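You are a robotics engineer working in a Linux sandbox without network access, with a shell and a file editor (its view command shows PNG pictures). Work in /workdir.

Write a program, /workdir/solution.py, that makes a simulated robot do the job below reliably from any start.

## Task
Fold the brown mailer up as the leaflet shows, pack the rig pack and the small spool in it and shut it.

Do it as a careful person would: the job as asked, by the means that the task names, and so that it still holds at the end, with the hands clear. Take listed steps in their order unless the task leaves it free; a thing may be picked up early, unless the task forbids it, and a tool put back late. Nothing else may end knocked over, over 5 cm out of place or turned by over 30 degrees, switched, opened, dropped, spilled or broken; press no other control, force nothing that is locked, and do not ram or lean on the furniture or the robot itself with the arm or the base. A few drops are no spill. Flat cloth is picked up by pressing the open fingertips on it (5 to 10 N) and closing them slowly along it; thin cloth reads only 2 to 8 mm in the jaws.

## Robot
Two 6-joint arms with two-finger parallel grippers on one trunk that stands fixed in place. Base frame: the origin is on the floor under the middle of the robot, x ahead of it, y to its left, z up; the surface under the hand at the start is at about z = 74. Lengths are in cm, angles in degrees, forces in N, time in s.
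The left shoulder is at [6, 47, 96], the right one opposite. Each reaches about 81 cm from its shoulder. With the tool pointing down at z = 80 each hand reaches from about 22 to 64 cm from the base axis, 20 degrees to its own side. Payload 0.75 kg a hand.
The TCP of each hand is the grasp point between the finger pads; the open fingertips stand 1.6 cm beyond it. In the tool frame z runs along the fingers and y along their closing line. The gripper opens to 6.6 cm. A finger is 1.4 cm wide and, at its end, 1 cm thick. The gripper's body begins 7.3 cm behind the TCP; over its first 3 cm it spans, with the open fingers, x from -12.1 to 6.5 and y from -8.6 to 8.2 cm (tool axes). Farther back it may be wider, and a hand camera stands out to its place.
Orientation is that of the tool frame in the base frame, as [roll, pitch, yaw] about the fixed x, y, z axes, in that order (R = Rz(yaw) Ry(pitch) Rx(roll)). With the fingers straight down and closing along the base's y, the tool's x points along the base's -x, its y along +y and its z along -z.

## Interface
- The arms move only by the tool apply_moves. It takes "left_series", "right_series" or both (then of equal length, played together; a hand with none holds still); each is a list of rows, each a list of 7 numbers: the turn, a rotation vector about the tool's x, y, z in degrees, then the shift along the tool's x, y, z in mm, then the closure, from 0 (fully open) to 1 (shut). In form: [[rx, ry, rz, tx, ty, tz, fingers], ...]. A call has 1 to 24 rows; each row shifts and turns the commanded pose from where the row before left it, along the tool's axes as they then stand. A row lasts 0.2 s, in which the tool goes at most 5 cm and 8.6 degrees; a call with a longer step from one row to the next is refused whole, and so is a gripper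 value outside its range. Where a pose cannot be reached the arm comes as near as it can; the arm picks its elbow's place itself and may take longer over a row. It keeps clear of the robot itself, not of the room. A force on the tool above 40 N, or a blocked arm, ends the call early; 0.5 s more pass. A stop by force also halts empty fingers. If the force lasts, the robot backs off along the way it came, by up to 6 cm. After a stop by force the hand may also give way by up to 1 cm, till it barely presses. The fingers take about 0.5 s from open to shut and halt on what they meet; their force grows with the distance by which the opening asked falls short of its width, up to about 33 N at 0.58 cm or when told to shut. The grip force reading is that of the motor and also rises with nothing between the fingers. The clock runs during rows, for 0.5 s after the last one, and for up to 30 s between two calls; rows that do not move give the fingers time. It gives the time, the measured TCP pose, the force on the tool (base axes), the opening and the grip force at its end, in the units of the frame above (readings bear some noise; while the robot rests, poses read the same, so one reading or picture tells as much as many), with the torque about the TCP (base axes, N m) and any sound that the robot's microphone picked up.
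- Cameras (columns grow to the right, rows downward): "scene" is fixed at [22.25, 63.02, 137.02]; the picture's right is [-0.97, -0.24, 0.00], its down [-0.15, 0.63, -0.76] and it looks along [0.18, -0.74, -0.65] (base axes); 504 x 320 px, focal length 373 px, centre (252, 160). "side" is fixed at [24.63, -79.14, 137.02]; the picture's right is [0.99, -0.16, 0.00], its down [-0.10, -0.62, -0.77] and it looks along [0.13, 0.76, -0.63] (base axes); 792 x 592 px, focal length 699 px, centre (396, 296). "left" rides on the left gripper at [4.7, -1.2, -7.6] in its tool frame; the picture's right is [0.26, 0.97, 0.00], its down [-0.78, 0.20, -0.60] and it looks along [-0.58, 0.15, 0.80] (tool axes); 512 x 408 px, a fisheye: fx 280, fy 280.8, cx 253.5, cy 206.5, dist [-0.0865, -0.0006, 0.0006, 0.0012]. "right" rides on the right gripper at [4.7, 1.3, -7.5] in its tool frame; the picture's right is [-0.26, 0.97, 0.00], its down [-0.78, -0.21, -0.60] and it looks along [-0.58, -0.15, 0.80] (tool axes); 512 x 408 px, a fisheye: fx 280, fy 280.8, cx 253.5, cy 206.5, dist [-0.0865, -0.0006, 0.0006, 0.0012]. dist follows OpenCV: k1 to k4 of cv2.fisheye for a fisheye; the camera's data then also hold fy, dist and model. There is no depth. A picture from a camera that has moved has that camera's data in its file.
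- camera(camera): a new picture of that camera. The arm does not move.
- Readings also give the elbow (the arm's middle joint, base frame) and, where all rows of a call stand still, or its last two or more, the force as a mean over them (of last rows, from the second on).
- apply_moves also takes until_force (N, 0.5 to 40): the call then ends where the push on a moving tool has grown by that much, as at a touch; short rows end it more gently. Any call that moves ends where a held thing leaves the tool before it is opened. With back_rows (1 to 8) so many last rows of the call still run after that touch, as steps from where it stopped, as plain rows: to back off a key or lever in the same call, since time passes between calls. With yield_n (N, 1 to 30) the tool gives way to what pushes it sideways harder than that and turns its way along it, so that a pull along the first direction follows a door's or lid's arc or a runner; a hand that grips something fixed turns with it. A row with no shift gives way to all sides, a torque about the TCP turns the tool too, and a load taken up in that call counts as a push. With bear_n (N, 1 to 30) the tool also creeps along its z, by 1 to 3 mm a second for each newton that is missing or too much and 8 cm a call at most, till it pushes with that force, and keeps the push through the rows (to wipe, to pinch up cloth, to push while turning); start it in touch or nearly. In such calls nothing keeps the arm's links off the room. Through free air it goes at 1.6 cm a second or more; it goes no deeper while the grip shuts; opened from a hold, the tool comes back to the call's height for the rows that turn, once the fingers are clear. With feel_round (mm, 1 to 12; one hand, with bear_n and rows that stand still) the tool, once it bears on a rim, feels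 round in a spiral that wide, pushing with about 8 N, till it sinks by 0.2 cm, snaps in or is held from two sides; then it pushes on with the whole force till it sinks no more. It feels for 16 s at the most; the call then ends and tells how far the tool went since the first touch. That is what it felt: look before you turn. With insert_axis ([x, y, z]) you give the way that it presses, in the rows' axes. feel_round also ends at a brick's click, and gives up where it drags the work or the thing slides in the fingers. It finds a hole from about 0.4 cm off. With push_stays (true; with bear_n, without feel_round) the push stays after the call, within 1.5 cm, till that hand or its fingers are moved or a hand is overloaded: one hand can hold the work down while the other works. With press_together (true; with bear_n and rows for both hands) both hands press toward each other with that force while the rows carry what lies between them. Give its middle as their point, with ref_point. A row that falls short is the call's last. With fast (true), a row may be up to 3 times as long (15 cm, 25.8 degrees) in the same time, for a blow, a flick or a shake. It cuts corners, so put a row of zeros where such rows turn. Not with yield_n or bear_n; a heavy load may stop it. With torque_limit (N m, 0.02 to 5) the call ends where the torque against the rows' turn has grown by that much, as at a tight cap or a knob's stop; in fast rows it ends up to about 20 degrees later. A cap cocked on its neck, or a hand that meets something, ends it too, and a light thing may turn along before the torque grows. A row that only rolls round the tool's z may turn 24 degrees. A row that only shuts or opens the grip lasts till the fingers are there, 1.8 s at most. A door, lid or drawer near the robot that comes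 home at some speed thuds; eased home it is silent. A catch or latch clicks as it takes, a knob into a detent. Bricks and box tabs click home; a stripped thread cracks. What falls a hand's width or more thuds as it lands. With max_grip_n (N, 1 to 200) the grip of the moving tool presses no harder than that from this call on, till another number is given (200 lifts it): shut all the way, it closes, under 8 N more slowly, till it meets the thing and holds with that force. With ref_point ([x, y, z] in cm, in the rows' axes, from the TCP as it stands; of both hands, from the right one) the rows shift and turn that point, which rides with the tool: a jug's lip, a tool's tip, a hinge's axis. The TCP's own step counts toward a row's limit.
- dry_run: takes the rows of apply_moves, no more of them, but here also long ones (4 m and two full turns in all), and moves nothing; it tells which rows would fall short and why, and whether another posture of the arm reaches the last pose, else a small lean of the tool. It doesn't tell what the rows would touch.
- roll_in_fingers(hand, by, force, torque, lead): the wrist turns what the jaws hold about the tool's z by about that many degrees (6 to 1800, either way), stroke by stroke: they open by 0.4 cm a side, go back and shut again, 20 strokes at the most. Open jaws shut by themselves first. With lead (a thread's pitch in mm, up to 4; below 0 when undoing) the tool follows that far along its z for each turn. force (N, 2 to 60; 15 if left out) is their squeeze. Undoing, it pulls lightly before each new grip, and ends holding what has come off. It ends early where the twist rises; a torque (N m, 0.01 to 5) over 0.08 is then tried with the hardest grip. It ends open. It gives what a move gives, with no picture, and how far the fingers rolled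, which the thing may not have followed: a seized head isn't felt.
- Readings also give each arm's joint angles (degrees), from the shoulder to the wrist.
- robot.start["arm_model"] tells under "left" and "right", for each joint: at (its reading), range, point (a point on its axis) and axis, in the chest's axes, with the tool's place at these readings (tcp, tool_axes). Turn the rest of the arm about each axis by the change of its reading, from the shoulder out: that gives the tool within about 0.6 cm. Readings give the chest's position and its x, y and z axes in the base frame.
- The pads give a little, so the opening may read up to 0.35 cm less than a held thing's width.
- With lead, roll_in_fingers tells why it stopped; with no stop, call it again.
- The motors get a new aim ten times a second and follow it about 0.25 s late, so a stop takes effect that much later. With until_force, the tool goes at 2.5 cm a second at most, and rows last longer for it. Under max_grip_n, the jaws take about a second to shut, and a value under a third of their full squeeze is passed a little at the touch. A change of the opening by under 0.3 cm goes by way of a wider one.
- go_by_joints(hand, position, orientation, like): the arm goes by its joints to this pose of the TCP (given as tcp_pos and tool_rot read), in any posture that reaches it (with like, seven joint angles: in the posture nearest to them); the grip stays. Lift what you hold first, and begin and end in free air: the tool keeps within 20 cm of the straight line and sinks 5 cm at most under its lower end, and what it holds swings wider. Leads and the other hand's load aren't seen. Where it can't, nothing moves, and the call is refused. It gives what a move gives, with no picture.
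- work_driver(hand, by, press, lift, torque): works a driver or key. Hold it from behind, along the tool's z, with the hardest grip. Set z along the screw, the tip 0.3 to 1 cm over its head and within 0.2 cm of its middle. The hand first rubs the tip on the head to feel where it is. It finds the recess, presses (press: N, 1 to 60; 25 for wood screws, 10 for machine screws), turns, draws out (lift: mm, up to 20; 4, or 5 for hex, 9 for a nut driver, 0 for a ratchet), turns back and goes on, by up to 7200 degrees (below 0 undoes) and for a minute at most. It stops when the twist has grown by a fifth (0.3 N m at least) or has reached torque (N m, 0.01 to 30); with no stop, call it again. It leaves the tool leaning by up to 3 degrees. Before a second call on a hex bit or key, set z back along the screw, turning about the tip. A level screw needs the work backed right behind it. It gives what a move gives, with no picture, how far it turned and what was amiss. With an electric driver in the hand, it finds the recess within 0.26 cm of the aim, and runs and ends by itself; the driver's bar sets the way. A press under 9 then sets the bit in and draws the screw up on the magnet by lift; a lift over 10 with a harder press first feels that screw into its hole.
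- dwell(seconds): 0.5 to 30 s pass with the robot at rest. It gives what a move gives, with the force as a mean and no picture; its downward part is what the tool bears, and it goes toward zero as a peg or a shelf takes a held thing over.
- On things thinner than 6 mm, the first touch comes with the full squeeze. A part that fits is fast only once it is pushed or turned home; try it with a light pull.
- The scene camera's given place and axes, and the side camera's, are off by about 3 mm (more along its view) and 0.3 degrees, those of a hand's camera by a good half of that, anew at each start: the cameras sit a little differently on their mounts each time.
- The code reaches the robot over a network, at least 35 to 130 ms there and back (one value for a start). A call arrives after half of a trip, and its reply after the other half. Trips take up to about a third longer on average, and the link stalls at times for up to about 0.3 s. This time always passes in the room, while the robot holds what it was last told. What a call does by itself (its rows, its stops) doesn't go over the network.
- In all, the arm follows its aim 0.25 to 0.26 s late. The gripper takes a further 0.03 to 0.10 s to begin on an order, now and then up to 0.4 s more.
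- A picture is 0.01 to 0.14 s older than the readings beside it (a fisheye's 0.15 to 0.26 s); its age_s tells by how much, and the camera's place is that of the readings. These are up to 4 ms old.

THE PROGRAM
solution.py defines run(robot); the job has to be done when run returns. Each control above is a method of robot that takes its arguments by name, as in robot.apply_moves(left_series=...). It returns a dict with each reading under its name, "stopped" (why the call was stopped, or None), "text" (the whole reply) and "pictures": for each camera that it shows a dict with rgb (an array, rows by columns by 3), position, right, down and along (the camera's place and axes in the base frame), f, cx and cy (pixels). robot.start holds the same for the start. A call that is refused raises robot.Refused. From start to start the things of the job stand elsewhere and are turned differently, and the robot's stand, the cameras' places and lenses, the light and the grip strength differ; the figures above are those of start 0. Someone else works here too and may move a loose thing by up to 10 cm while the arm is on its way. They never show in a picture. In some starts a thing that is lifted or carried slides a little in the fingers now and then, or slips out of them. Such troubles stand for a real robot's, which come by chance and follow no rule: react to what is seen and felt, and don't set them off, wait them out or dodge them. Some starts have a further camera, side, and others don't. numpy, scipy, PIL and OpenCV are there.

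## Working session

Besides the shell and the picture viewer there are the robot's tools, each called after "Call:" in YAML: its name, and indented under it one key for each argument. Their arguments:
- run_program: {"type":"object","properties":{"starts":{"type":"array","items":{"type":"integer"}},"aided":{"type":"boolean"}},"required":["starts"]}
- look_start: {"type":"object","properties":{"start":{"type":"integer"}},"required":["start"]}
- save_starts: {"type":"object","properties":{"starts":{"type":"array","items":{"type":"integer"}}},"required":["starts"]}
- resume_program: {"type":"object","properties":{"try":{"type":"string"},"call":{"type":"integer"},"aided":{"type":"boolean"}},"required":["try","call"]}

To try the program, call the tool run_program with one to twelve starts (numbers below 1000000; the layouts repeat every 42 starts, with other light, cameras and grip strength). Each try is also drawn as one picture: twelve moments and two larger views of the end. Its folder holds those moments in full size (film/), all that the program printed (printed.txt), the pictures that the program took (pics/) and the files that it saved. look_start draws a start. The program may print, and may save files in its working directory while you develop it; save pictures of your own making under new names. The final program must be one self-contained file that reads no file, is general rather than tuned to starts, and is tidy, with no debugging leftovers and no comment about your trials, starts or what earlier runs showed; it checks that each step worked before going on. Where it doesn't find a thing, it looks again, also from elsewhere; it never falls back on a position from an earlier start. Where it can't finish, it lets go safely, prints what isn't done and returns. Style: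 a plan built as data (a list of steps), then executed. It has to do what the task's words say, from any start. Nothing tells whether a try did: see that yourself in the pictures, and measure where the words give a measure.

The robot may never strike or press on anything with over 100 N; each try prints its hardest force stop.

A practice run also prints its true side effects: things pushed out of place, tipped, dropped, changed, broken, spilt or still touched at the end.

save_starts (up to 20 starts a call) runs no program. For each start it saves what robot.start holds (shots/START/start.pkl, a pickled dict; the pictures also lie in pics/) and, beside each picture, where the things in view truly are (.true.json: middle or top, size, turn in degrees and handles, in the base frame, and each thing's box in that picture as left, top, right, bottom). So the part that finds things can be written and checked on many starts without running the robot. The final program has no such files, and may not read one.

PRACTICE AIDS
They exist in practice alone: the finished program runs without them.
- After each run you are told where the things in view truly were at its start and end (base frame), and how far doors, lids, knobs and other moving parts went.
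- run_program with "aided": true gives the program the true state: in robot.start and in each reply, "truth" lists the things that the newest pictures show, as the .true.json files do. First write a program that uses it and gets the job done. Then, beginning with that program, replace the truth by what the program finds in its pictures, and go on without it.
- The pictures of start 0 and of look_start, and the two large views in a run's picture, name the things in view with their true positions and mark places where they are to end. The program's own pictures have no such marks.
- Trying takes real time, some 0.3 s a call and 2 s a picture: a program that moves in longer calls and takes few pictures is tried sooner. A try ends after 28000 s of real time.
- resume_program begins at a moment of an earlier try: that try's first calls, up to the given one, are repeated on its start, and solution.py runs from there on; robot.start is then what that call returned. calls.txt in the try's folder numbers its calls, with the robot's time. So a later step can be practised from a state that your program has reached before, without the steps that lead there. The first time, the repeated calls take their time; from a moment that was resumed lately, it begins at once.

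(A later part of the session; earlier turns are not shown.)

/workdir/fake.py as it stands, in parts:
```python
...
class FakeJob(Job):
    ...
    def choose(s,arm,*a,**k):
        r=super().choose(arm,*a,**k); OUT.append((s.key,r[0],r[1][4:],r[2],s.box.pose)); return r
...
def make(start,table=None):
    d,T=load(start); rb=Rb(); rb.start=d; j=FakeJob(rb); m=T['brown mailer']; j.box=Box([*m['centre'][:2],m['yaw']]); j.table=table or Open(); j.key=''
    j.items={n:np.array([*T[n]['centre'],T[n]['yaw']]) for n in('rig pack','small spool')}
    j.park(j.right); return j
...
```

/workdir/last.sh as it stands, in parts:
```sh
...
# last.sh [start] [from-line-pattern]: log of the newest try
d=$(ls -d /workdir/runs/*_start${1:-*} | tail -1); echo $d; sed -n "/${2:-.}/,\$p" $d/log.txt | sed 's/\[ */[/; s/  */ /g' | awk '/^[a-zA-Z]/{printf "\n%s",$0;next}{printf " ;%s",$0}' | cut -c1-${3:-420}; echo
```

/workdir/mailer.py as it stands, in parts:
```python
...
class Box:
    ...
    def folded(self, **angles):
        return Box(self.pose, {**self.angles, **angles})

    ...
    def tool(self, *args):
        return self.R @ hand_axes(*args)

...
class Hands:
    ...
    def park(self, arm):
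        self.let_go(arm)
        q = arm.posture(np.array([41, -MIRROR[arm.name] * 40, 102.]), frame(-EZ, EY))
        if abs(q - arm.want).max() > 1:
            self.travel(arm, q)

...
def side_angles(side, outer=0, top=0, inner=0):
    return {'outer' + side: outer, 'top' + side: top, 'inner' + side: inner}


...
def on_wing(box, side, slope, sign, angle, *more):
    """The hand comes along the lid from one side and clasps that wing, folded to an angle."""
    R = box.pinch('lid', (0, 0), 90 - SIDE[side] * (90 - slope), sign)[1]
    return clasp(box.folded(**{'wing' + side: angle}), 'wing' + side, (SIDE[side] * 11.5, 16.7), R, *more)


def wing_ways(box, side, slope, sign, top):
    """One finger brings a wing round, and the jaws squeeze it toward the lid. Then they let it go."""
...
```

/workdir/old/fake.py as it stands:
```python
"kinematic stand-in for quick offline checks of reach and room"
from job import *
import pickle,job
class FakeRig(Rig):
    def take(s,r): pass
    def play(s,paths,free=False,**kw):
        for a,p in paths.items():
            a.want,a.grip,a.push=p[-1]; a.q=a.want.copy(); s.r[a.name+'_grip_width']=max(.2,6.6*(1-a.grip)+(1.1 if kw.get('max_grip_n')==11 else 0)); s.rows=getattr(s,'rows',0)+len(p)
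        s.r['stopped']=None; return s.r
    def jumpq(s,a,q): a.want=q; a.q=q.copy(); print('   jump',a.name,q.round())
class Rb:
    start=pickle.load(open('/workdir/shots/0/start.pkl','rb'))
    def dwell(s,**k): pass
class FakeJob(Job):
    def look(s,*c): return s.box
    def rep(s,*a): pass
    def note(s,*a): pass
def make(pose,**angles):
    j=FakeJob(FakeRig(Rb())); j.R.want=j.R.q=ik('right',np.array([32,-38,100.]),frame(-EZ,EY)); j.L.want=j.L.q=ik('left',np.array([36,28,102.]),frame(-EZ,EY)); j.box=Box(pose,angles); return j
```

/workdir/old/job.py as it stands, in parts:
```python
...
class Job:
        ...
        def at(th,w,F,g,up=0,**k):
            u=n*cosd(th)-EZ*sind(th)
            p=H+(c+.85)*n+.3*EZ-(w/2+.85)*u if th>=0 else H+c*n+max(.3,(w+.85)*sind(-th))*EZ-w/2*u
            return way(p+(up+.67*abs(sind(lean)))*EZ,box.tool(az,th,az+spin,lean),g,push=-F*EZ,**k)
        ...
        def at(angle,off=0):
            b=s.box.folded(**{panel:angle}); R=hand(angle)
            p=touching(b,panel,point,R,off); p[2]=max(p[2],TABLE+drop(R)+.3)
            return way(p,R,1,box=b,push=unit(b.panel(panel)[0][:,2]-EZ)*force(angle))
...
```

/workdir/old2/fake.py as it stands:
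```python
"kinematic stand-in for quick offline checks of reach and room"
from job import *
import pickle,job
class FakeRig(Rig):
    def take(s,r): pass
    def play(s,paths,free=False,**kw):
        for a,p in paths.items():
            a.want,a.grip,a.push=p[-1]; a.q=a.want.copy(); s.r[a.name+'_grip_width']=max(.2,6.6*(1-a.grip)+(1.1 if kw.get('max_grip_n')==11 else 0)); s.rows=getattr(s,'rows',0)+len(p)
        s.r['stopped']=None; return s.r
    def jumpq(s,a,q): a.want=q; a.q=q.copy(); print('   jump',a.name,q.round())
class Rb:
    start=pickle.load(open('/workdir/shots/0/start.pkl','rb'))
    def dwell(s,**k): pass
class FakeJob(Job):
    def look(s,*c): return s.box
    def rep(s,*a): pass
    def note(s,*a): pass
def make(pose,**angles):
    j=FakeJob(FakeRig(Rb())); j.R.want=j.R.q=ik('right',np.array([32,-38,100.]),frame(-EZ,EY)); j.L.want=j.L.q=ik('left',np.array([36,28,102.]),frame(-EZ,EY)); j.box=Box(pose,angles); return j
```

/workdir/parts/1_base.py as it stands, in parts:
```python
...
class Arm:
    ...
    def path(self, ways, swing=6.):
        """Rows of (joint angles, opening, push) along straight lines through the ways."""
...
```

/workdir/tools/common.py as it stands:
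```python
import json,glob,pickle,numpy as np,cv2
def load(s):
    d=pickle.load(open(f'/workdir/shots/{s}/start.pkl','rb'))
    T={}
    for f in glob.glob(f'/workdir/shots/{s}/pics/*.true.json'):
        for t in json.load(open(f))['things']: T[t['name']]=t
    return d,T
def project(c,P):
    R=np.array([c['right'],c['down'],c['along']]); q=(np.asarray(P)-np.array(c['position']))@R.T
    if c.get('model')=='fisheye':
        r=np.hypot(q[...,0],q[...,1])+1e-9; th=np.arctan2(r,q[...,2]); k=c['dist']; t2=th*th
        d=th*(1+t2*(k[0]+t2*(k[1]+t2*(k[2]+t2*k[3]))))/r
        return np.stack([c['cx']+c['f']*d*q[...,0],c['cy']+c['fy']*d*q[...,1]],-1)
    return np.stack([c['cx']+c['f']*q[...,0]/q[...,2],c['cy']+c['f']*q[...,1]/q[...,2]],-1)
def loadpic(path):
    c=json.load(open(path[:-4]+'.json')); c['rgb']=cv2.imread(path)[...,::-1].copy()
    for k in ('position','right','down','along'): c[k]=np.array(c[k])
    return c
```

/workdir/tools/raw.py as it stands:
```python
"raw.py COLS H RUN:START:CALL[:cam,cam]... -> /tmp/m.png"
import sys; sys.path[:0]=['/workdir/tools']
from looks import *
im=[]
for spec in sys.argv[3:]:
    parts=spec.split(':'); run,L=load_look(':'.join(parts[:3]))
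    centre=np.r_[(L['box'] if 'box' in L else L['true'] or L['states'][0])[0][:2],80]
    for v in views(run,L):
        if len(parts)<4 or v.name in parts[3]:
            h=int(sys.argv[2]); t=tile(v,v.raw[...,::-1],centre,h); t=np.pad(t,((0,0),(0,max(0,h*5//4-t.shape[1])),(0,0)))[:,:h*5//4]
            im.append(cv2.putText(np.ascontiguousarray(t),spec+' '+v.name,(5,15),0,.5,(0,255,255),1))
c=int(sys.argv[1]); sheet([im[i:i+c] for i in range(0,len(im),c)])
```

Call:
run_program:
  starts: [43,46,48,50]
  aided: true

```text
start 43: the program ran to its end; ended at 701 s after 489 calls; force stops 1, the hardest at 40 N; side effects: none; picture: runs/085_start43/film.png
truly, at the start (base frame, cm): brown mailer middle [32.1, 15.0, 74.1], turned -107.0 degrees; rig pack middle [54.7, -21.8, 75.7], turned -114.0 degrees; brown mailer inside top [32.5, 14.9, 74.3], turned -107.0 degrees; small spool middle [46.2, -18.0, 75.7], turned -114.0 degrees; brown mailer back wall middle [39.8, 12.6, 74.1], turned to -0.0 degrees (shut 90.0, open 0.0); brown mailer right outer wall middle [28.6, 3.8, 74.1], turned to -0.0 degrees (shut 90.0, open 0.0); brown mailer right back ear middle [36.5, 2.4, 74.1], turned to 0.0 degrees (shut 90.0, open 0.0); brown mailer front wall middle [24.5, 17.4, 74.1], turned to 0.0 degrees (shut 90.0, open 0.0); brown mailer right wall top middle [27.7, 0.7, 74.1], turned to -0.0 degrees (shut 90.0, open 0.0); brown mailer right front ear middle [21.4, 7.1, 74.1], turned to -0.0 degrees (shut 90.0, open 0.0); rig keeper middle [36.0, -83.0, 75.3], turned -90.0 degrees; blue lead weight middle [37.0, -57.2, 75.7], turned -80.0 degrees; brown mailer lid middle [47.4, 10.2, 74.1], turned to -0.0 degrees (shut 90.0, open 0.0); brown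 mailer left outer wall middle [35.7, 26.2, 74.1], turned to -0.0 degrees (shut 90.0, open 0.0); brown mailer left back ear middle [42.9, 22.9, 74.1], turned to 0.0 degrees (shut 90.0, open 0.0); brown mailer right inner wall middle [26.7, -2.3, 74.1], turned to -0.0 degrees (shut 90.0, open 0.0)
truly, at the end (base frame, cm): brown mailer middle [35.1, 14.5, 74.1], turned -95.0 degrees; red beaded hook middle [45.9, -36.2, 75.6], turned -76.0 degrees; blue beaded hook middle [36.2, -37.6, 75.6], turned -96.0 degrees; red rig braid middle [45.8, -46.9, 75.0]; blue rig braid middle [37.0, -47.8, 75.0]; brown mailer left wall top middle [35.9, 23.0, 79.9], turned to 92.5 degrees (shut 90.0, open 0.0); rig parts board middle [37.0, -47.5, 74.7], turned -90.0 degrees; yellow beaded hook middle [27.7, -35.8, 75.6], turned -82.0 degrees; yellow rig braid middle [29.0, -46.3, 75.0]; brown mailer left outer wall middle [35.9, 23.3, 77.1], turned to 89.5 degrees (shut 90.0, open 0.0); brown mailer left lid wing middle [36.3, 22.0, 77.6], turned to 93.0 degrees (shut 90.0, open 0.0); red lead weight middle [46.0, -55.7, 75.7], turned -95.0 degrees; brown mailer left inner wall middle [35.8, 22.6, 77.1], turned to 86.8 degrees (shut 90.0, open 0.0); brown mailer left front ear middle [32.7, 23.3, 77.1], turned to 89.4 degrees (shut 90.0, open 0.0); blue lead weight middle [37.0, -57.2, 75.7], turned -80.0 degrees; yellow lead weight middle [29.6, -54.7, 75.7], turned -104.0 degrees
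truly, parts that move: brown mailer back wall turns from 90 (shut) to 0 (open) degrees: -0 at the start, -0.1 to 133.3 on the way, 86.7 at the end; brown mailer right outer wall turns from 90 (shut) to 0 (open) degrees: -0 at the start, -0.1 to 90.5 on the way, 89.5 at the end; brown mailer right back ear turns from 90 (shut) to 0 (open) degrees: 0 at the start, -2.4 to 156.2 on the way, 89.4 at the end; brown mailer front wall turns from 90 (shut) to 0 (open) degrees: 0 at the start, 0 to 154.1 on the way, 84.4 at the end; brown mailer right wall top turns from 90 (shut) to 0 (open) degrees: -0 at the start, -0 to 97.9 on the way, 92.6 at the end; brown mailer right front ear turns from 90 (shut) to 0 (open) degrees: -0 at the start, -47.3 to 146.1 on the way, 89.4 at the end; brown mailer lid turns from 90 (shut) to 0 (open) degrees: -0 at the start, -81.8 to 96 on the way, 95.9 at the end; brown mailer left outer wall turns from 90 (shut) to 0 (open) degrees: -0 at the start, -0 to 90.5 on the way, 89.5 at the end

start 46: the program ran to its end; ended at 694 s after 450 calls; force stops 0; side effects: none; picture: runs/085_start46/film.png
truly, at the start (base frame, cm): brown mailer middle [30.9, 6.6, 74.1], turned -57.0 degrees; rig pack middle [48.0, -28.4, 75.7], turned 74.0 degrees; brown mailer inside top [31.2, 6.8, 74.3], turned -57.0 degrees; small spool middle [56.9, -31.0, 75.7], turned 74.0 degrees; brown mailer back wall middle [37.6, 11.0, 74.1], turned to -0.0 degrees (shut 90.0, open 0.0); red beaded hook middle [45.9, -46.2, 75.6], turned -76.0 degrees; order board middle [52.3, -29.7, 74.4], turned 74.0 degrees; brown mailer left back ear middle [31.6, 19.9, 74.1], turned to 0.0 degrees (shut 90.0, open 0.0); brown mailer lid middle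 [44.2, 15.4, 74.1], turned to -0.0 degrees (shut 90.0, open 0.0); brown mailer left outer wall middle [24.4, 16.4, 74.1], turned to -0.0 degrees (shut 90.0, open 0.0); blue beaded hook middle [36.2, -47.6, 75.6], turned -96.0 degrees; brown mailer right back ear middle [43.4, 2.0, 74.1], turned to 0.0 degrees (shut 90.0, open 0.0); brown mailer front wall middle [24.2, 2.2, 74.1], turned to 0.0 degrees (shut 90.0, open 0.0); brown mailer left lid wing middle [38.8, 23.6, 74.1], turned to 0.0 degrees (shut 90.0, open 0.0); brown mailer right outer wall middle [37.4, -3.2, 74.1], turned to -0.0 degrees (shut 90.0, open 0.0); brown mailer left wall top middle [22.6, 19.1, 74.1], turned to -0.0 degrees (shut 90.0, open 0.0)
truly, at the end (base frame, cm): brown mailer middle [36.6, 14.8, 74.1], turned -96.0 degrees; rig pack middle [36.1, 17.8, 75.1], turned 170.0 degrees; small spool middle [35.1, 11.8, 75.1], turned 107.0 degrees; brown mailer left lid wing middle [37.2, 22.1, 81.4], turned to 100.0 degrees (shut 90.0, open 0.0); red beaded hook middle [45.9, -46.2, 75.6], turned -76.0 degrees; brown mailer left wall top middle [37.5, 23.3, 80.0], turned to 89.8 degrees (shut 90.0, open 0.0); blue beaded hook middle [36.2, -47.6, 75.6], turned -96.0 degrees; brown mailer left outer wall middle [37.5, 23.6, 77.1], turned to 89.5 degrees (shut 90.0, open 0.0); brown mailer left inner wall middle [37.5, 22.9, 77.1], turned to 89.5 degrees (shut 90.0, open 0.0); brown mailer left front ear middle [34.3, 23.6, 77.1], turned to 89.4 degrees (shut 90.0, open 0.0); yellow beaded hook middle [27.7, -45.8, 75.6], turned -82.0 degrees; brown mailer tuck flap middle [31.3, 15.4, 85.7], turned to 45.7 degrees (shut 90.0, open 0.0); order board middle [52.3, -29.7, 74.4], turned 74.0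 degrees; brown mailer lid middle [37.7, 14.7, 83.0], turned to 51.6 degrees (shut 90.0, open 0.0); red rig braid middle [45.8, -56.9, 75.0]; blue rig braid middle [37.0, -57.8, 75.0]
truly, parts that move: brown mailer back wall turns from 90 (shut) to 0 (open) degrees: -0 at the start, -0.3 to 134 on the way, 90.5 at the end; brown mailer left back ear turns from 90 (shut) to 0 (open) degrees: 0 at the start, -12.8 to 166.7 on the way, 89.4 at the end; brown mailer lid turns from 90 (shut) to 0 (open) degrees: -0 at the start, -75.7 to 85.7 on the way, 51.6 at the end; brown mailer left outer wall turns from 90 (shut) to 0 (open) degrees: -0 at the start, -0 to 90.4 on the way, 89.5 at the end; brown mailer right back ear turns from 90 (shut) to 0 (open) degrees: 0 at the start, -3.6 to 160 on the way, 89.4 at the end; brown mailer front wall turns from 90 (shut) to 0 (open) degrees: 0 at the start, 0 to 150.9 on the way, 84.5 at the end; brown mailer left lid wing turns from 90 (shut) to 0 (open) degrees: 0 at the start, -0.2 to 169.6 on the way, 100 at the end; brown mailer right outer wall turns from 90 (shut) to 0 (open) degrees: -0 at the start, -0.1 to 90.4 on the way, 89.5 at the end
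FAILED folding the wings and the tuck flap in and shutting the lid

start 48: the program ran to its end; ended at 699 s after 415 calls; force stops 0; side effects: none; picture: runs/085_start48/film.png
truly, at the start (base frame, cm): brown mailer middle [34.1, 13.1, 74.1], turned -96.0 degrees; rig pack middle [33.8, -16.5, 75.7], turned 54.0 degrees; brown mailer inside top [34.5, 13.1, 74.3], turned -96.0 degrees; small spool middle [41.3, -21.9, 75.7], turned 54.0 degrees; brown mailer front wall middle [26.1, 13.9, 74.1], turned to 0.0 degrees (shut 90.0, open 0.0); brown mailer left outer wall middle [35.2, 24.8, 74.1], turned to -0.0 degrees (shut 90.0, open 0.0); brown mailer back wall middle [42.1, 12.3, 74.1], turned to -0.0 degrees (shut 90.0, open 0.0); brown mailer left front ear middle [27.3, 24.6, 74.1], turned to -0.0 degrees (shut 90.0, open 0.0); order board middle [37.4, -19.1, 74.4], turned 54.0 degrees; brown mailer left wall top middle [35.6, 28.1, 74.1], turned to -0.0 degrees (shut 90.0, open 0.0); brown mailer left back ear middle [43.0, 23.0, 74.1], turned to 0.0 degrees (shut 90.0, open 0.0); brown mailer right outer wall middle [32.9, 1.4, 74.1], turned to -0.0 degrees (shut 90.0, open 0.0); brown mailer right front ear middle [25.1, 3.2, 74.1], turned to -0.0 degrees (shut 90.0, open 0.0); brown mailer right inner wall middle [32.3, -4.9, 74.1], turned to -0.0 degrees (shut 90.0, open 0.0); brown mailer right back ear middle [40.9, 1.7, 74.1], turned to 0.0 degrees (shut 90.0, open 0.0); brown mailer left inner wall middle [35.9, 31.2, 74.1], turned to -0.0 degrees (shut 90.0, open 0.0)
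truly, at the end (base frame, cm): brown mailer middle [34.2, 15.4, 74.1], turned -107.0 degrees; rig pack middle [33.2, 18.5, 75.1], turned 150.0 degrees; brown mailer inside top [34.5, 15.3, 74.3], turned -107.0 degrees; small spool middle [30.9, 11.5, 75.1], turned -111.0 degrees; brown mailer left lid wing middle [40.6, 21.2, 85.2], turned to 98.2 degrees (shut 90.0, open 0.0); red beaded hook middle [45.9, -36.2, 75.6], turned -76.0 degrees; blue beaded hook middle [36.2, -37.6, 75.6], turned -96.0 degrees; brown mailer left wall top middle [36.6, 23.5, 79.9], turned to 90.7 degrees (shut 90.0, open 0.0); brown mailer tuck flap middle [41.7, 13.1, 92.3], turned to -1.0 degrees (shut 90.0, open 0.0); red rig braid middle [45.8, -46.9, 75.0]; blue rig braid middle [37.0, -47.8, 75.0]; rig parts board middle [37.0, -47.5, 74.7], turned -90.0 degrees; brown mailer left outer wall middle [36.7, 23.9, 77.1], turned to 89.4 degrees (shut 90.0, open 0.0); yellow beaded hook middle [27.7, -35.8, 75.6], turned -82.0 degrees; brown mailer left front ear middle [33.5, 24.4, 77.1], turned to 89.4 degrees (shut 90.0, open 0.0); yellow rig braid middle [29.0, -46.3, 75.0]
truly, parts that move: brown mailer front wall turns from 90 (shut) to 0 (open) degrees: 0 at the start, 0 to 151.1 on the way, 83.9 at the end; brown mailer left outer wall turns from 90 (shut) to 0 (open) degrees: -0 at the start, -0 to 90.5 on the way, 89.4 at the end; brown mailer back wall turns from 90 (shut) to 0 (open) degrees: -0 at the start, -0.1 to 134 on the way, 84 at the end; brown mailer left front ear turns from 90 (shut) to 0 (open) degrees: -0 at the start, -36.9 to 144 on the way, 89.4 at the end; brown mailer left wall top turns from 90 (shut) to 0 (open) degrees: -0 at the start, -0.1 to 98.4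 on the way, 90.7 at the end; brown mailer left back ear turns from 90 (shut) to 0 (open) degrees: 0 at the start, -15.7 to 153.6 on the way, 89.4 at the end; brown mailer right outer wall turns from 90 (shut) to 0 (open) degrees: -0 at the start, -0.1 to 90.5 on the way, 89.5 at the end; brown mailer right front ear turns from 90 (shut) to 0 (open) degrees: -0 at the start, -36.9 to 151 on the way, 89.4 at the end
FAILED folding the wings and the tuck flap in and shutting the lid

start 50: the program ran to its end; ended at 742 s after 510 calls; force stops 1, the hardest at 45 N; side effects: none; picture: runs/085_start50/film.png
truly, at the start (base frame, cm): brown mailer middle [37.9, 9.3, 74.1], turned -60.0 degrees; rig pack middle [46.7, -27.6, 75.7], turned -103.0 degrees; brown mailer inside top [38.3, 9.5, 74.3], turned -60.0 degrees; small spool middle [37.6, -25.5, 75.7], turned -103.0 degrees; order board middle [42.3, -26.6, 74.4], turned -103.0 degrees; brown mailer front wall middle [31.0, 5.3, 74.1], turned to 0.0 degrees (shut 90.0, open 0.0); brown mailer left front ear middle [25.7, 14.7, 74.1], turned to -0.0 degrees (shut 90.0, open 0.0); brown mailer left outer wall middle [32.1, 19.5, 74.1], turned to -0.0 degrees (shut 90.0, open 0.0); brown mailer left wall top middle [30.4, 22.3, 74.1], turned to -0.0 degrees (shut 90.0, open 0.0); brown mailer right front ear middle [36.4, -3.9, 74.1], turned to -0.0 degrees (shut 90.0, open 0.0); brown mailer left inner wall middle [28.9, 25.0, 74.1], turned to -0.0 degrees (shut 90.0, open 0.0); brown mailer right inner wall middle [46.9, -6.4, 74.1], turned to -0.0 degrees (shut 90.0, open 0.0); brown mailer back wall middle [44.9, 13.3, 74.1], turned to -0.0 degrees (shut 90.0, open 0.0); brown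 mailer right outer wall middle [43.8, -0.9, 74.1], turned to -0.0 degrees (shut 90.0, open 0.0); brown mailer left back ear middle [39.4, 22.6, 74.1], turned to 0.0 degrees (shut 90.0, open 0.0); brown mailer right wall top middle [45.4, -3.7, 74.1], turned to -0.0 degrees (shut 90.0, open 0.0)
truly, at the end (base frame, cm): brown mailer middle [33.7, 14.8, 74.1], turned -94.0 degrees; rig pack middle [32.6, 17.9, 75.1], turned -3.0 degrees; brown mailer inside top [34.1, 14.7, 74.3], turned -94.0 degrees; small spool middle [32.5, 11.0, 75.1], turned 175.0 degrees; brown mailer left lid wing middle [35.7, 22.2, 83.2], turned to 93.4 degrees (shut 90.0, open 0.0); red beaded hook middle [45.9, -46.2, 75.6], turned -76.0 degrees; brown mailer left wall top middle [34.3, 23.3, 80.0], turned to 88.5 degrees (shut 90.0, open 0.0); blue beaded hook middle [36.2, -47.6, 75.6], turned -96.0 degrees; brown mailer tuck flap middle [32.0, 14.9, 88.2], turned to 66.5 degrees (shut 90.0, open 0.0); order board middle [42.3, -26.6, 74.4], turned -103.0 degrees; brown mailer left back ear middle [37.5, 23.0, 77.2], turned to 89.4 degrees (shut 90.0, open 0.0); brown mailer left outer wall middle [34.3, 23.6, 77.1], turned to 89.4 degrees (shut 90.0, open 0.0); yellow beaded hook middle [27.7, -45.8, 75.6], turned -82.0 degrees; brown mailer left inner wall middle [34.2, 22.9, 77.2], turned to 90.7 degrees (shut 90.0, open 0.0); brown mailer lid middle [37.0, 14.5, 84.2], turned to 37.1 degrees (shut 90.0, open 0.0); brown mailer left front ear middle [31.0, 23.5, 77.2], turned to 89.4 degrees (shut 90.0, open 0.0)
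truly, parts that move: brown mailer front wall turns from 90 (shut) to 0 (open) degrees: 0 at the start, 0 to 153.6 on the way, 83.1 at the end; brown mailer left front ear turns from 90 (shut) to 0 (open) degrees: -0 at the start, -46 to 148.9 on the way, 89.4 at the end; brown mailer left outer wall turns from 90 (shut) to 0 (open) degrees: -0 at the start, -0 to 90.5 on the way, 89.4 at the end; brown mailer left wall top turns from 90 (shut) to 0 (open) degrees: -0 at the start, -0 to 98.6 on the way, 88.5 at the end; brown mailer right front ear turns from 90 (shut) to 0 (open) degrees: -0 at the start, -46 to 138 on the way, 89.4 at the end; brown mailer left inner wall turns from 90 (shut) to 0 (open) degrees: -0 at the start, -0 to 110.2 on the way, 90.7 at the end; brown mailer right inner wall turns from 90 (shut) to 0 (open) degrees: -0 at the start, -0 to 111.9 on the way, 90.9 at the end; brown mailer back wall turns from 90 (shut) to 0 (open) degrees: -0 at the start, -0.2 to 132.6 on the way, 83.3 at the end
FAILED folding the wings and the tuck flap in and shutting the lid
```

```bash
cd /workdir; for s in 43 46 48 50; do echo == $s; sed -n '/^hold_lid/,$p' runs/085_start$s/log.txt | sed 's/  */ /g; s/tR=.*oL=90//' | cut -c1-140; done
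```

```text
== 43
hold_lid c406
 170,7.41,1 
 @409 front=84 
 @416 32.9,12.4,-90 front=87 lid=0 
clasp_lid c419
 18,1 
 @422 iR=88 
 ~r w0.82/8 F7,-4,2 wR=172 
 ~r w0.68/33 F2,0,1 
 @429 33.4,13.2,-92 wR=172 <tL-8 wR-13>
fold_wing c432
 10,1 
 @434 front=84 <tL-7 wR-11>
 @441 front=87 wL=93 <tL-5 wR-10>
tuck_in c444
 90,12 
 @448 34.3,14.1,-95 front=84 lid=18 <tL-8 wL-5 wR-13>
 seen [ 34.1 14.2 -95.2] lid 19 tuck 0 back 85
 =452 -95.0 0 lid 18 5.9,5.9 tuck 3 3.7,15.6 wR 172 | front 3.5,19.2 rear 9.5,16.6 w6.56/0 F6,0 R0.62/33
 =453 -93.0 0 lid 21 5.3,5.9 tuck 29 2.6,15.5 wR 172 | front 0.6,18.1 rear 6.6,15.5 w6.59/0 F9,2 R0.64/33
 =454 -93.0 0 lid 22 5.4,5.9 tuck 81 2.7,15.5 wR 172 | front -0.5,15.4 rear 5.6,12.9 w6.61/0 F0,5 R0.64/33
 =455 -95.0 1 lid 21 5.9,5.9 tuck 106 3.4,15.6 wR 172 | front -0.1,13.9 rear 4.4,12.0 w4.86/2 F3,4 R0.63/33
 =456 -94.0 0 lid 20 5.9,5.9 tuck 106 3.4,15.5 wR 149 | front -0.1,13.8 rear 4.4,11.9 w4.90/2 F3,2 R3.05/0
 =457 -94.0 0 lid 21 5.9,5.9 tuck 106 3.3,15.5 wR 108 | front -0.1,13.8 rear 4.4,11.9 w4.90/2 F2,2 R5.46/0
 =458 -94.0 0 lid 21 5.9,5.9 tuck 106 3.3,15.5 wR 104 | front -0.1,13.8 rear 4.4,11.9 w4.87/2 F3,2 R6.57/0
 =459 -94.0 2 lid 36 6.3,5.9 tuck 116 1.6,14.7 wR 103 | front -0.7,12.0 rear 3.5,11.3 w4.25/7 F1,3 R6.57/0
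 =460 -94.0 0 lid 46 6.4,5.9 tuck 116 -0.2,13.5 wR 103 | front -1.8,10.5 rear 2.2,10.8 w4.05/8 F2,2 R6.57/0
 =461 -94.0 0 lid 58 6.2,5.9 tuck 116 -1.9,11.8 wR 103 | front -2.8,8.6 rear 1.0,9.8 w3.98/6 F3,0 R6.57/0
 stop 462 row 4 (left hand): left the tool
 =462 -95.0 0 lid 76 7.1,5.9 tuck 93 -2.5,9.0 wR 103 | front -3.5,6.7 rear -0.1,8.5 w3.82/1 F0,1 R6.57/0
 =463 -96.0 0 lid 74 7.4,5.9 tuck 94 -2.0,9.4 wR 103 | front -3.1,6.9 rear 0.2,8.8 w3.82/1 F1,2 R6.57/0
 =464 -95.0 0 lid 73 7.3,5.9 tuck 94 -2.1,9.4 wR 103 | front -3.3,6.7 rear 0.2,8.8 w4.08/1 F1,2 R6.57/0
 =465 -95.0 0 lid 72 7.3,5.9 tuck 94 -2.0,9.6 wR 103 | front -5.1,7.3 rear 1.4,8.5 w6.58/0 F-3,3 R6.57/0
 =466 -95.0 0 lid 82 7.1,5.9 tuck 92 -2.7,8.1 wR 103 | front -5.7,8.2 rear 0.9,7.5 w6.59/1 F1,4 R6.57/0
 =467 -95.0 0 lid 96 6.9,5.9 tuck 83 -3.0,5.5 wR 102 | front -6.0,6.7 rear 0.5,6.0 w6.58/0 F1,7 R6.57/0
 =469 -95.0 0 lid 96 6.8,5.9 tuck 83 -3.1,5.5 wR 102 | front -6.2,12.2 rear 0.4,11.5 w6.58/0 F0,-1 R6.57/0
 =470 -95.0 0 lid 96 6.8,5.9 tuck 83 -3.1,5.5 wR 102 | front -6.2,14.4 rear 0.4,13.7 w6.58/0 F0,-2 R6.57/0
 @471 35.5,14.6,-95 lid=96 tuck=83 wR=102 <wL-5>
press_lid c474
 90 
 @476 <wL-6>
 @483 <wL-6 tuck+7>
ALL DONE
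end call 486 t=688 real=1727/1610
== 46
hold_lid c368
 170,7.41,1 
 @371 31.0,10.5,-91 tR=92 iR=88 
 @378 33.2,12.5,-90 lid=0 TILT1 
clasp_lid c381
 18,-1 
 ~r w0.75/6 F8,-3,2 wR=172 tR=91 beR=89 tL=90 back=84 iR=88 oR=89 iL=89 feR=89
 ~r w0.67/20 F0,2,-1 
 @391 33.6,13.1,-91 wR=172 TILT1 
fold_wing c394
 18,1 
 @403 34.2,13.6,-94 lid=-3 wL=79 TILT3 
fold_wing c406
 18,1 
 @415 wL=100 TILT4 
tuck_in c418
 90,12 
 @422 34.5,14.7,-97 lid=18 TILT2 
 seen [ 34.4 14.9 -96.5] lid 19 tuck 0 back 84
 =426 -97.0 2 lid 18 5.8,6.3 tuck -1 3.3,15.9 wR 172 | front 3.7,19.7 rear 9.8,17.2 w6.59/0 F6,0 R0.62/20
 =427 -94.0 1 lid 24 5.4,6.2 tuck 14 2.2,15.7 wR 172 | front 1.0,18.8 rear 7.1,16.4 w6.55/0 F7,5 R0.65/20
 =428 -94.0 1 lid 24 5.5,6.1 tuck 76 2.4,15.6 wR 172 | front -0.2,15.7 rear 5.9,13.2 w6.59/1 F0,7 R0.65/20
 =429 -96.0 1 lid 22 5.8,6.1 tuck 109 2.9,15.6 wR 172 | front 0.2,14.1 rear 4.8,12.2 w4.97/2 F2,4 R0.63/20
 =430 -95.0 0 lid 24 6.6,5.9 tuck 100 3.5,15.4 wR 147 | front 0.0,14.0 rear 4.9,12.1 w5.21/1 F3,2 R3.04/0
 =431 -96.0 0 lid 28 6.8,5.9 tuck 99 3.2,15.2 wR 112 | front 0.1,13.9 rear 4.7,12.0 w4.91/0 F2,1 R5.46/0
 =432 -96.0 0 lid 28 6.9,5.9 tuck 98 3.2,15.2 wR 104 | front 0.1,13.9 rear 4.7,12.1 w4.89/1 F0,0 R6.58/0
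 =433 -96.0 0 lid 39 7.5,5.9 tuck 108 2.1,14.3 wR 103 | front 0.0,12.4 rear 4.0,11.8 w4.03/2 F3,2 R6.58/0
 =434 -97.0 0 lid 50 7.6,5.9 tuck 100 0.6,13.1 wR 103 | front -1.4,11.0 rear 2.7,11.3 w4.04/2 F3,1 R6.58/0
 stop 435 row 4 (left hand): left the tool
 =435 -98.0 0 lid 62 7.9,5.9 tuck 85 -0.5,11.3 wR 103 | front -2.5,9.3 rear 1.5,10.5 w4.18/1 F-4,1 R6.58/0
 =436 -99.0 0 lid 68 8.3,5.9 tuck 74 -0.6,10.4 wR 103 | front -2.6,8.8 rear 1.1,10.1 w3.91/1 F1,0 R6.58/0
 =437 -99.0 0 lid 78 8.2,5.9 tuck 68 -1.4,8.6 wR 103 | front -3.3,6.9 rear 0.2,8.7 w3.93/1 F0,2 R6.58/0
 =438 -99.0 0 lid 79 8.2,5.9 tuck 67 -1.5,8.3 wR 103 | front -3.4,6.4 rear -0.1,8.4 w3.86/0 F-2,6 R6.58/0
 =439 -99.0 0 lid 81 8.2,5.9 tuck 58 -1.6,7.9 wR 103 | front -5.4,6.6 rear 1.1,7.8 w6.60/0 F-2,2 R6.58/0
 =440 -99.0 0 lid 83 8.0,5.9 tuck 54 -1.8,7.4 wR 103 | front -5.6,7.9 rear 0.9,7.3 w6.54/0 F0,11 R6.58/0
 =441 -99.0 0 lid 83 8.0,5.9 tuck 51 -1.8,7.3 wR 104 | front -5.4,7.7 rear 0.9,7.2 w6.34/0 F-4,35 R6.58/0
 =443 -96.0 0 lid 54 7.1,5.9 tuck 46 -0.9,11.7 wR 103 | front -6.2,11.9 rear 0.4,11.2 w6.58/0 F0,-1 R6.58/0
 =444 -96.0 0 lid 52 7.1,5.9 tuck 46 -0.7,12.1 wR 103 | front -6.1,14.4 rear 0.4,13.6 w6.58/0 F0,-2 R6.58/0
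 @445 36.5,14.8,-96 back=90 lid=52 tuck=46 wR=103 <oL+9>
FAILED folding the wings and the tuck flap in and shutting the lid
end call 448 t=676 real=1721/1607
== 48
hold_lid c360
 170,7.41,1 
 @363 tR=92 iR=88 <back+9 lid-10>
 @370 31.8,12.2,-90 front=87 lid=6 TILT1 
clasp_lid c373
 18,1 
 @378 wR=-21 TILT3 <wR+42>
 RESCUE
 ~r w0.69/9 F9,-4,2 wR=172 lid=5 tR=91 beR=89 tL=91 iR=88 oR=90 beL=89 back=84 iL=89
 ~r w0.61/26 F6,0,-4 
 @385 32.6,12.9,-91 lid=-2 wL=-4 wR=172 TILT7 <LOST>
 RESCUE
fold_wing c388
 18,1 
 @390 front=84 lid=-6 TILT10 <LOST>
 RESCUE
 @397 34.0,13.4,-96 front=87 wL=98 TILT12 <LOST>
 RESCUE
tuck_in c400
 90,12 
 @404 35.1,14.5,-102 front=84 lid=10 TILT7 <[-0.2 0.4 -0.6]>
 -99.0 joints
 STUCK the left arm has no room for the joints
 @409 34.2,15.2,-107 lid=-4 wR=104 
FAILED folding the wings and the tuck flap in and shutting the lid
end call 412 t=689 real=1738/1558
== 50
hold_lid c439
 170,7.41,1 
 @449 32.3,12.4,-90 front=87 lid=0 
clasp_lid c452
 18,-1 
 @455 front=84 TILT1 
 ~r w0.69/10 F8,-3,3 wR=172  feR=89
 ~r w0.62/33 F6,0,3 
 @462 32.7,13.3,-92 front=87 wR=172 <[0.4 0.3 2.9]wR-170>
 RESCUE
fold_wing c465
 18,1 
 @474 wL=94 
tuck_in c477
 90,12 
 @481 32.8,14.6,-94 front=84 lid=15 TILT1 
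 seen [ 32.8 14.6 -94. ] lid 15 tuck 0 back 85
 =485 -94.0 1 lid 15 5.6,6.2 tuck -1 3.9,16.0 wR 172 | front 4.3,19.4 rear 10.3,16.8 w6.60/0 F4,0 R0.57/33
 =486 -92.0 1 lid 19 4.9,6.1 tuck 15 2.5,15.8 wR 172 | front 1.6,18.7 rear 7.7,16.2 w6.56/0 F7,4 R0.58/33
 =487 -92.0 1 lid 20 5.2,6.0 tuck 80 2.8,15.7 wR 172 | front 0.2,15.8 rear 6.2,13.2 w6.60/0 F1,6 R0.58/33
 =488 -94.0 0 lid 18 5.5,6.0 tuck 114 3.4,15.7 wR 172 | front 0.3,13.9 rear 4.6,12.1 w4.66/1 F2,3 R0.59/33
 =489 -94.0 0 lid 18 5.7,5.9 tuck 111 3.7,15.7 wR 147 | front 0.3,13.9 rear 4.6,12.0 w4.70/2 F2,2 R3.08/0
 =490 -94.0 0 lid 18 5.7,5.9 tuck 111 3.6,15.7 wR 108 | front 0.3,13.9 rear 4.6,12.0 w4.68/1 F2,2 R5.37/0
 =491 -94.0 0 lid 18 5.7,5.9 tuck 111 3.6,15.7 wR 104 | front 0.3,13.9 rear 4.6,12.0 w4.68/2 F2,1 R6.59/0
 stop 492 row 4 (left hand): left the tool
 =492 -93.0 0 lid 28 6.2,5.9 tuck 110 2.4,15.1 wR 103 | front -0.3,13.1 rear 3.9,12.2 w4.25/0 F-3,2 R6.59/0
 =493 -94.0 0 lid 34 6.6,5.9 tuck 116 1.9,14.7 wR 103 | front -0.1,12.3 rear 3.8,11.6 w4.02/2 F0,3 R6.59/0
 =494 -94.0 0 lid 46 6.8,5.9 tuck 106 0.4,13.5 wR 103 | front -1.4,11.2 rear 2.6,11.3 w4.03/2 F0,2 R6.59/0
 =495 -95.0 0 lid 62 7.1,5.9 tuck 99 -1.2,11.4 wR 103 | front -2.4,9.2 rear 1.2,10.1 w3.74/2 F0,1 R6.59/0
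 =496 -95.0 0 lid 73 7.2,5.9 tuck 92 -2.0,9.6 wR 103 | front -3.1,7.2 rear 0.4,9.0 w3.87/2 F0,2 R6.59/0
 =497 -95.0 0 lid 76 7.1,5.9 tuck 92 -2.3,9.1 wR 103 | front -3.2,6.5 rear 0.0,8.5 w3.80/0 F0,2 R6.59/0
 =498 -94.0 0 lid 67 6.7,5.9 tuck 89 -2.1,10.5 wR 103 | front -4.8,7.5 rear 1.6,8.8 w6.61/0 F0,10 R6.59/0
 =499 -94.0 0 lid 67 6.7,5.9 tuck 88 -2.2,10.5 wR 103 | front -5.0,9.2 rear 1.6,8.8 w6.61/0 F1,18 R6.59/0
 stop 500 row 2 (left hand): 45 N 
 =500 -94.0 0 lid 70 6.9,5.9 tuck 84 -2.0,10.4 wR 103 | front -4.7,9.0 rear 1.9,8.8 w6.60/0 F0,4 R6.59/0
 STUCK 
 @503 33.8,14.2,-94 back=90 lid=37 tuck=66 tL=88 iL=91 wR=103 
FAILED folding the wings and the tuck flap in and shutting the lid
end call 506 t=719 real=1791/1666
```

```bash
cd /workdir && python tools/raw.py 4 300 085:48:363 085:48:370 085:48:378 085:48:385 085:48:397; sed -n 372,390p runs/085_start48/calls.txt | tr '\n' ';'
```

```text
372 609.6 s camera;373 609.7 s camera;374 613.3 s go_by_joints;375 616.8 s go_by_joints;376 617.6 s go_by_joints;377 618.6 s apply_moves;378 618.7 s camera;379 618.8 s camera;380 618.9 s camera;381 619.0 s camera;382 630.6 s apply_moves;383 632.4 s apply_moves;384 634.8 s apply_moves;385 634.8 s camera;386 634.9 s camera;387 635.0 s camera;388 635.3 s camera;389 646.8 s apply_moves;390 646.9 s camera;
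```

View /tmp/m.png

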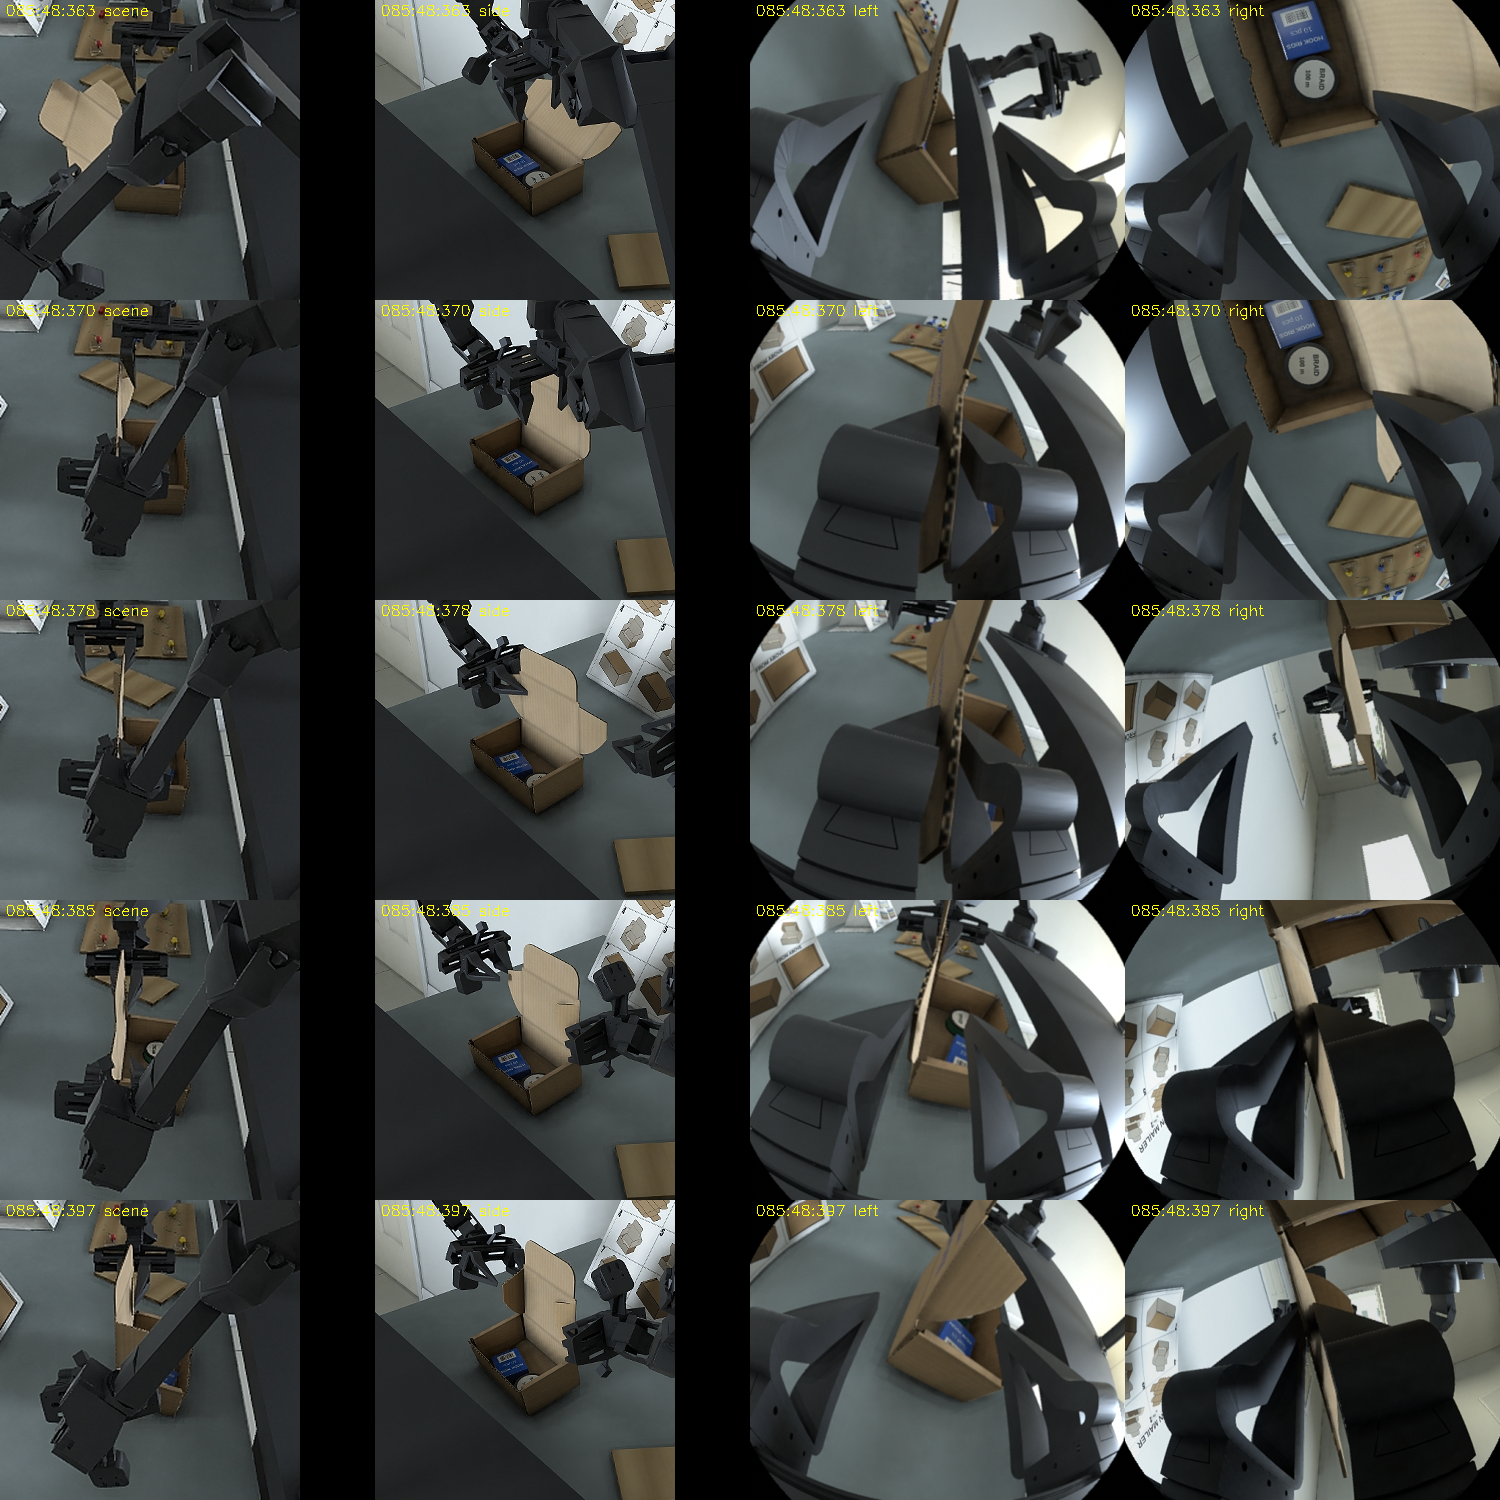

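```bash
cd /workdir; cat > /tmp/r.py <<'EOF'
import sys; sys.path.insert(0,'/workdir')
from fake import *
tables=pickle.load(open('/workdir/ck/tables.pkl','rb')); s=0
j=make(s,tables[s]); j.park(j.left)
base=dict(front=85,back=87,wingR=103,wingL=95,tuck=60,**{k:v for S in 'LR' for k,v in {**side_angles(S,90,92,87),'front_ear'+S:89,'back_ear'+S:89}.items()})
for pose in [(33,12.5,-90),(36,14.5,-96),(35,13,-94),(34,11,-100),(37,14,-85)]:
    out=[]
    for lid in (25,37,46,54):
        j.box=Box(pose,dict(base,lid=lid))
        def plan(*key):
            return wing_ways(j.box,'R',*key,178)[0],[on_wing(j.box.folded(lid=l),'R',*key,178) for l in (30,15,0)]
        r=j.choose(j.right,plan,list(product((10,4,18,26),(1,-1))),['wingR','lid','tuck']); out.append('%d: %.1f %s %s'%(lid,r[0],r[1][4:9],r[2]))
    print(pose,' | '.join(out))
print('backstop')
for pose in [(33,12.5,-90),(33,10,-90),(32,10,-100),(33,9,-105),(32,12,-105)]:
    out=[]
    for X in (-2,0,2):
        j.box=Box(pose,dict(base,lid=18,tuck=110))
        def plan(az,tilt,spin):
            R=j.box.tool(az,tilt,spin); p=j.box.at(X,6.6,3.2)
            return [[Way(p+3*j.box.R[:,1],R,0),Way(p,touch=2)]]
        r=j.choose(j.right,plan,list(product((15,25,35),(45,55,65),SPINS))); out.append('%d: %.1f %s %s'%(X,r[0],r[1][4:9],r[2]))
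    print(pose,' | '.join(out))
EOF
OMP_NUM_THREADS=1 python /tmp/r.py
```

```text
(33, 12.5, -90) 25: 1.5 joint (18, -1) | 37: 1.5 joint (26, 1) | 46: 1.5 joint (26, 1) | 54: 1.5 joint (26, 1)
(36, 14.5, -96) 25: 1.5 joint (26, 1) | 37: 1.5 joint (26, 1) | 46: 1.5 joint (26, 1) | 54: 1.5 joint (26, 1)
(35, 13, -94) 25: 1.5 joint (26, 1) | 37: 1.5 joint (26, 1) | 46: 1.5 joint (26, 1) | 54: 1.5 joint (26, 1)
(34, 11, -100) 25: 1.5 joint (26, 1) | 37: 1.5 joint (26, 1) | 46: 1.5 joint (26, 1) | 54: 1.5 joint (26, 1)
(37, 14, -85) 25: 1.4 joint (26, -1) | 37: 1.4 joint (26, -1) | 46: 1.4 joint (26, 1) | 54: 1.4 joint (26, 1)
backstop
(33, 12.5, -90) -2: -99.0 joint None | 0: -99.0 joint None | 2: -99.0 joint None
(33, 10, -90) -2: -99.0 joint None | 0: -0.8 maile (15, 45, 180) | 2: -0.4 maile (15, 65, 270)
(32, 10, -100) -2: -0.1 maile (25, 55, 30) | 0: 0.5 maile (25, 65, 270) | 2: 0.6 maile (35, 45, 180)
(33, 9, -105) -2: 0.2 table (25, 65, 30) | 0: 0.7 joint (35, 55, 180) | 2: 0.8 maile (35, 55, 180)
(32, 12, -105) -2: 0.2 table (25, 65, 30) | 0: 0.5 maile (25, 65, 270) | 2: 0.8 maile (35, 55, 180)
```

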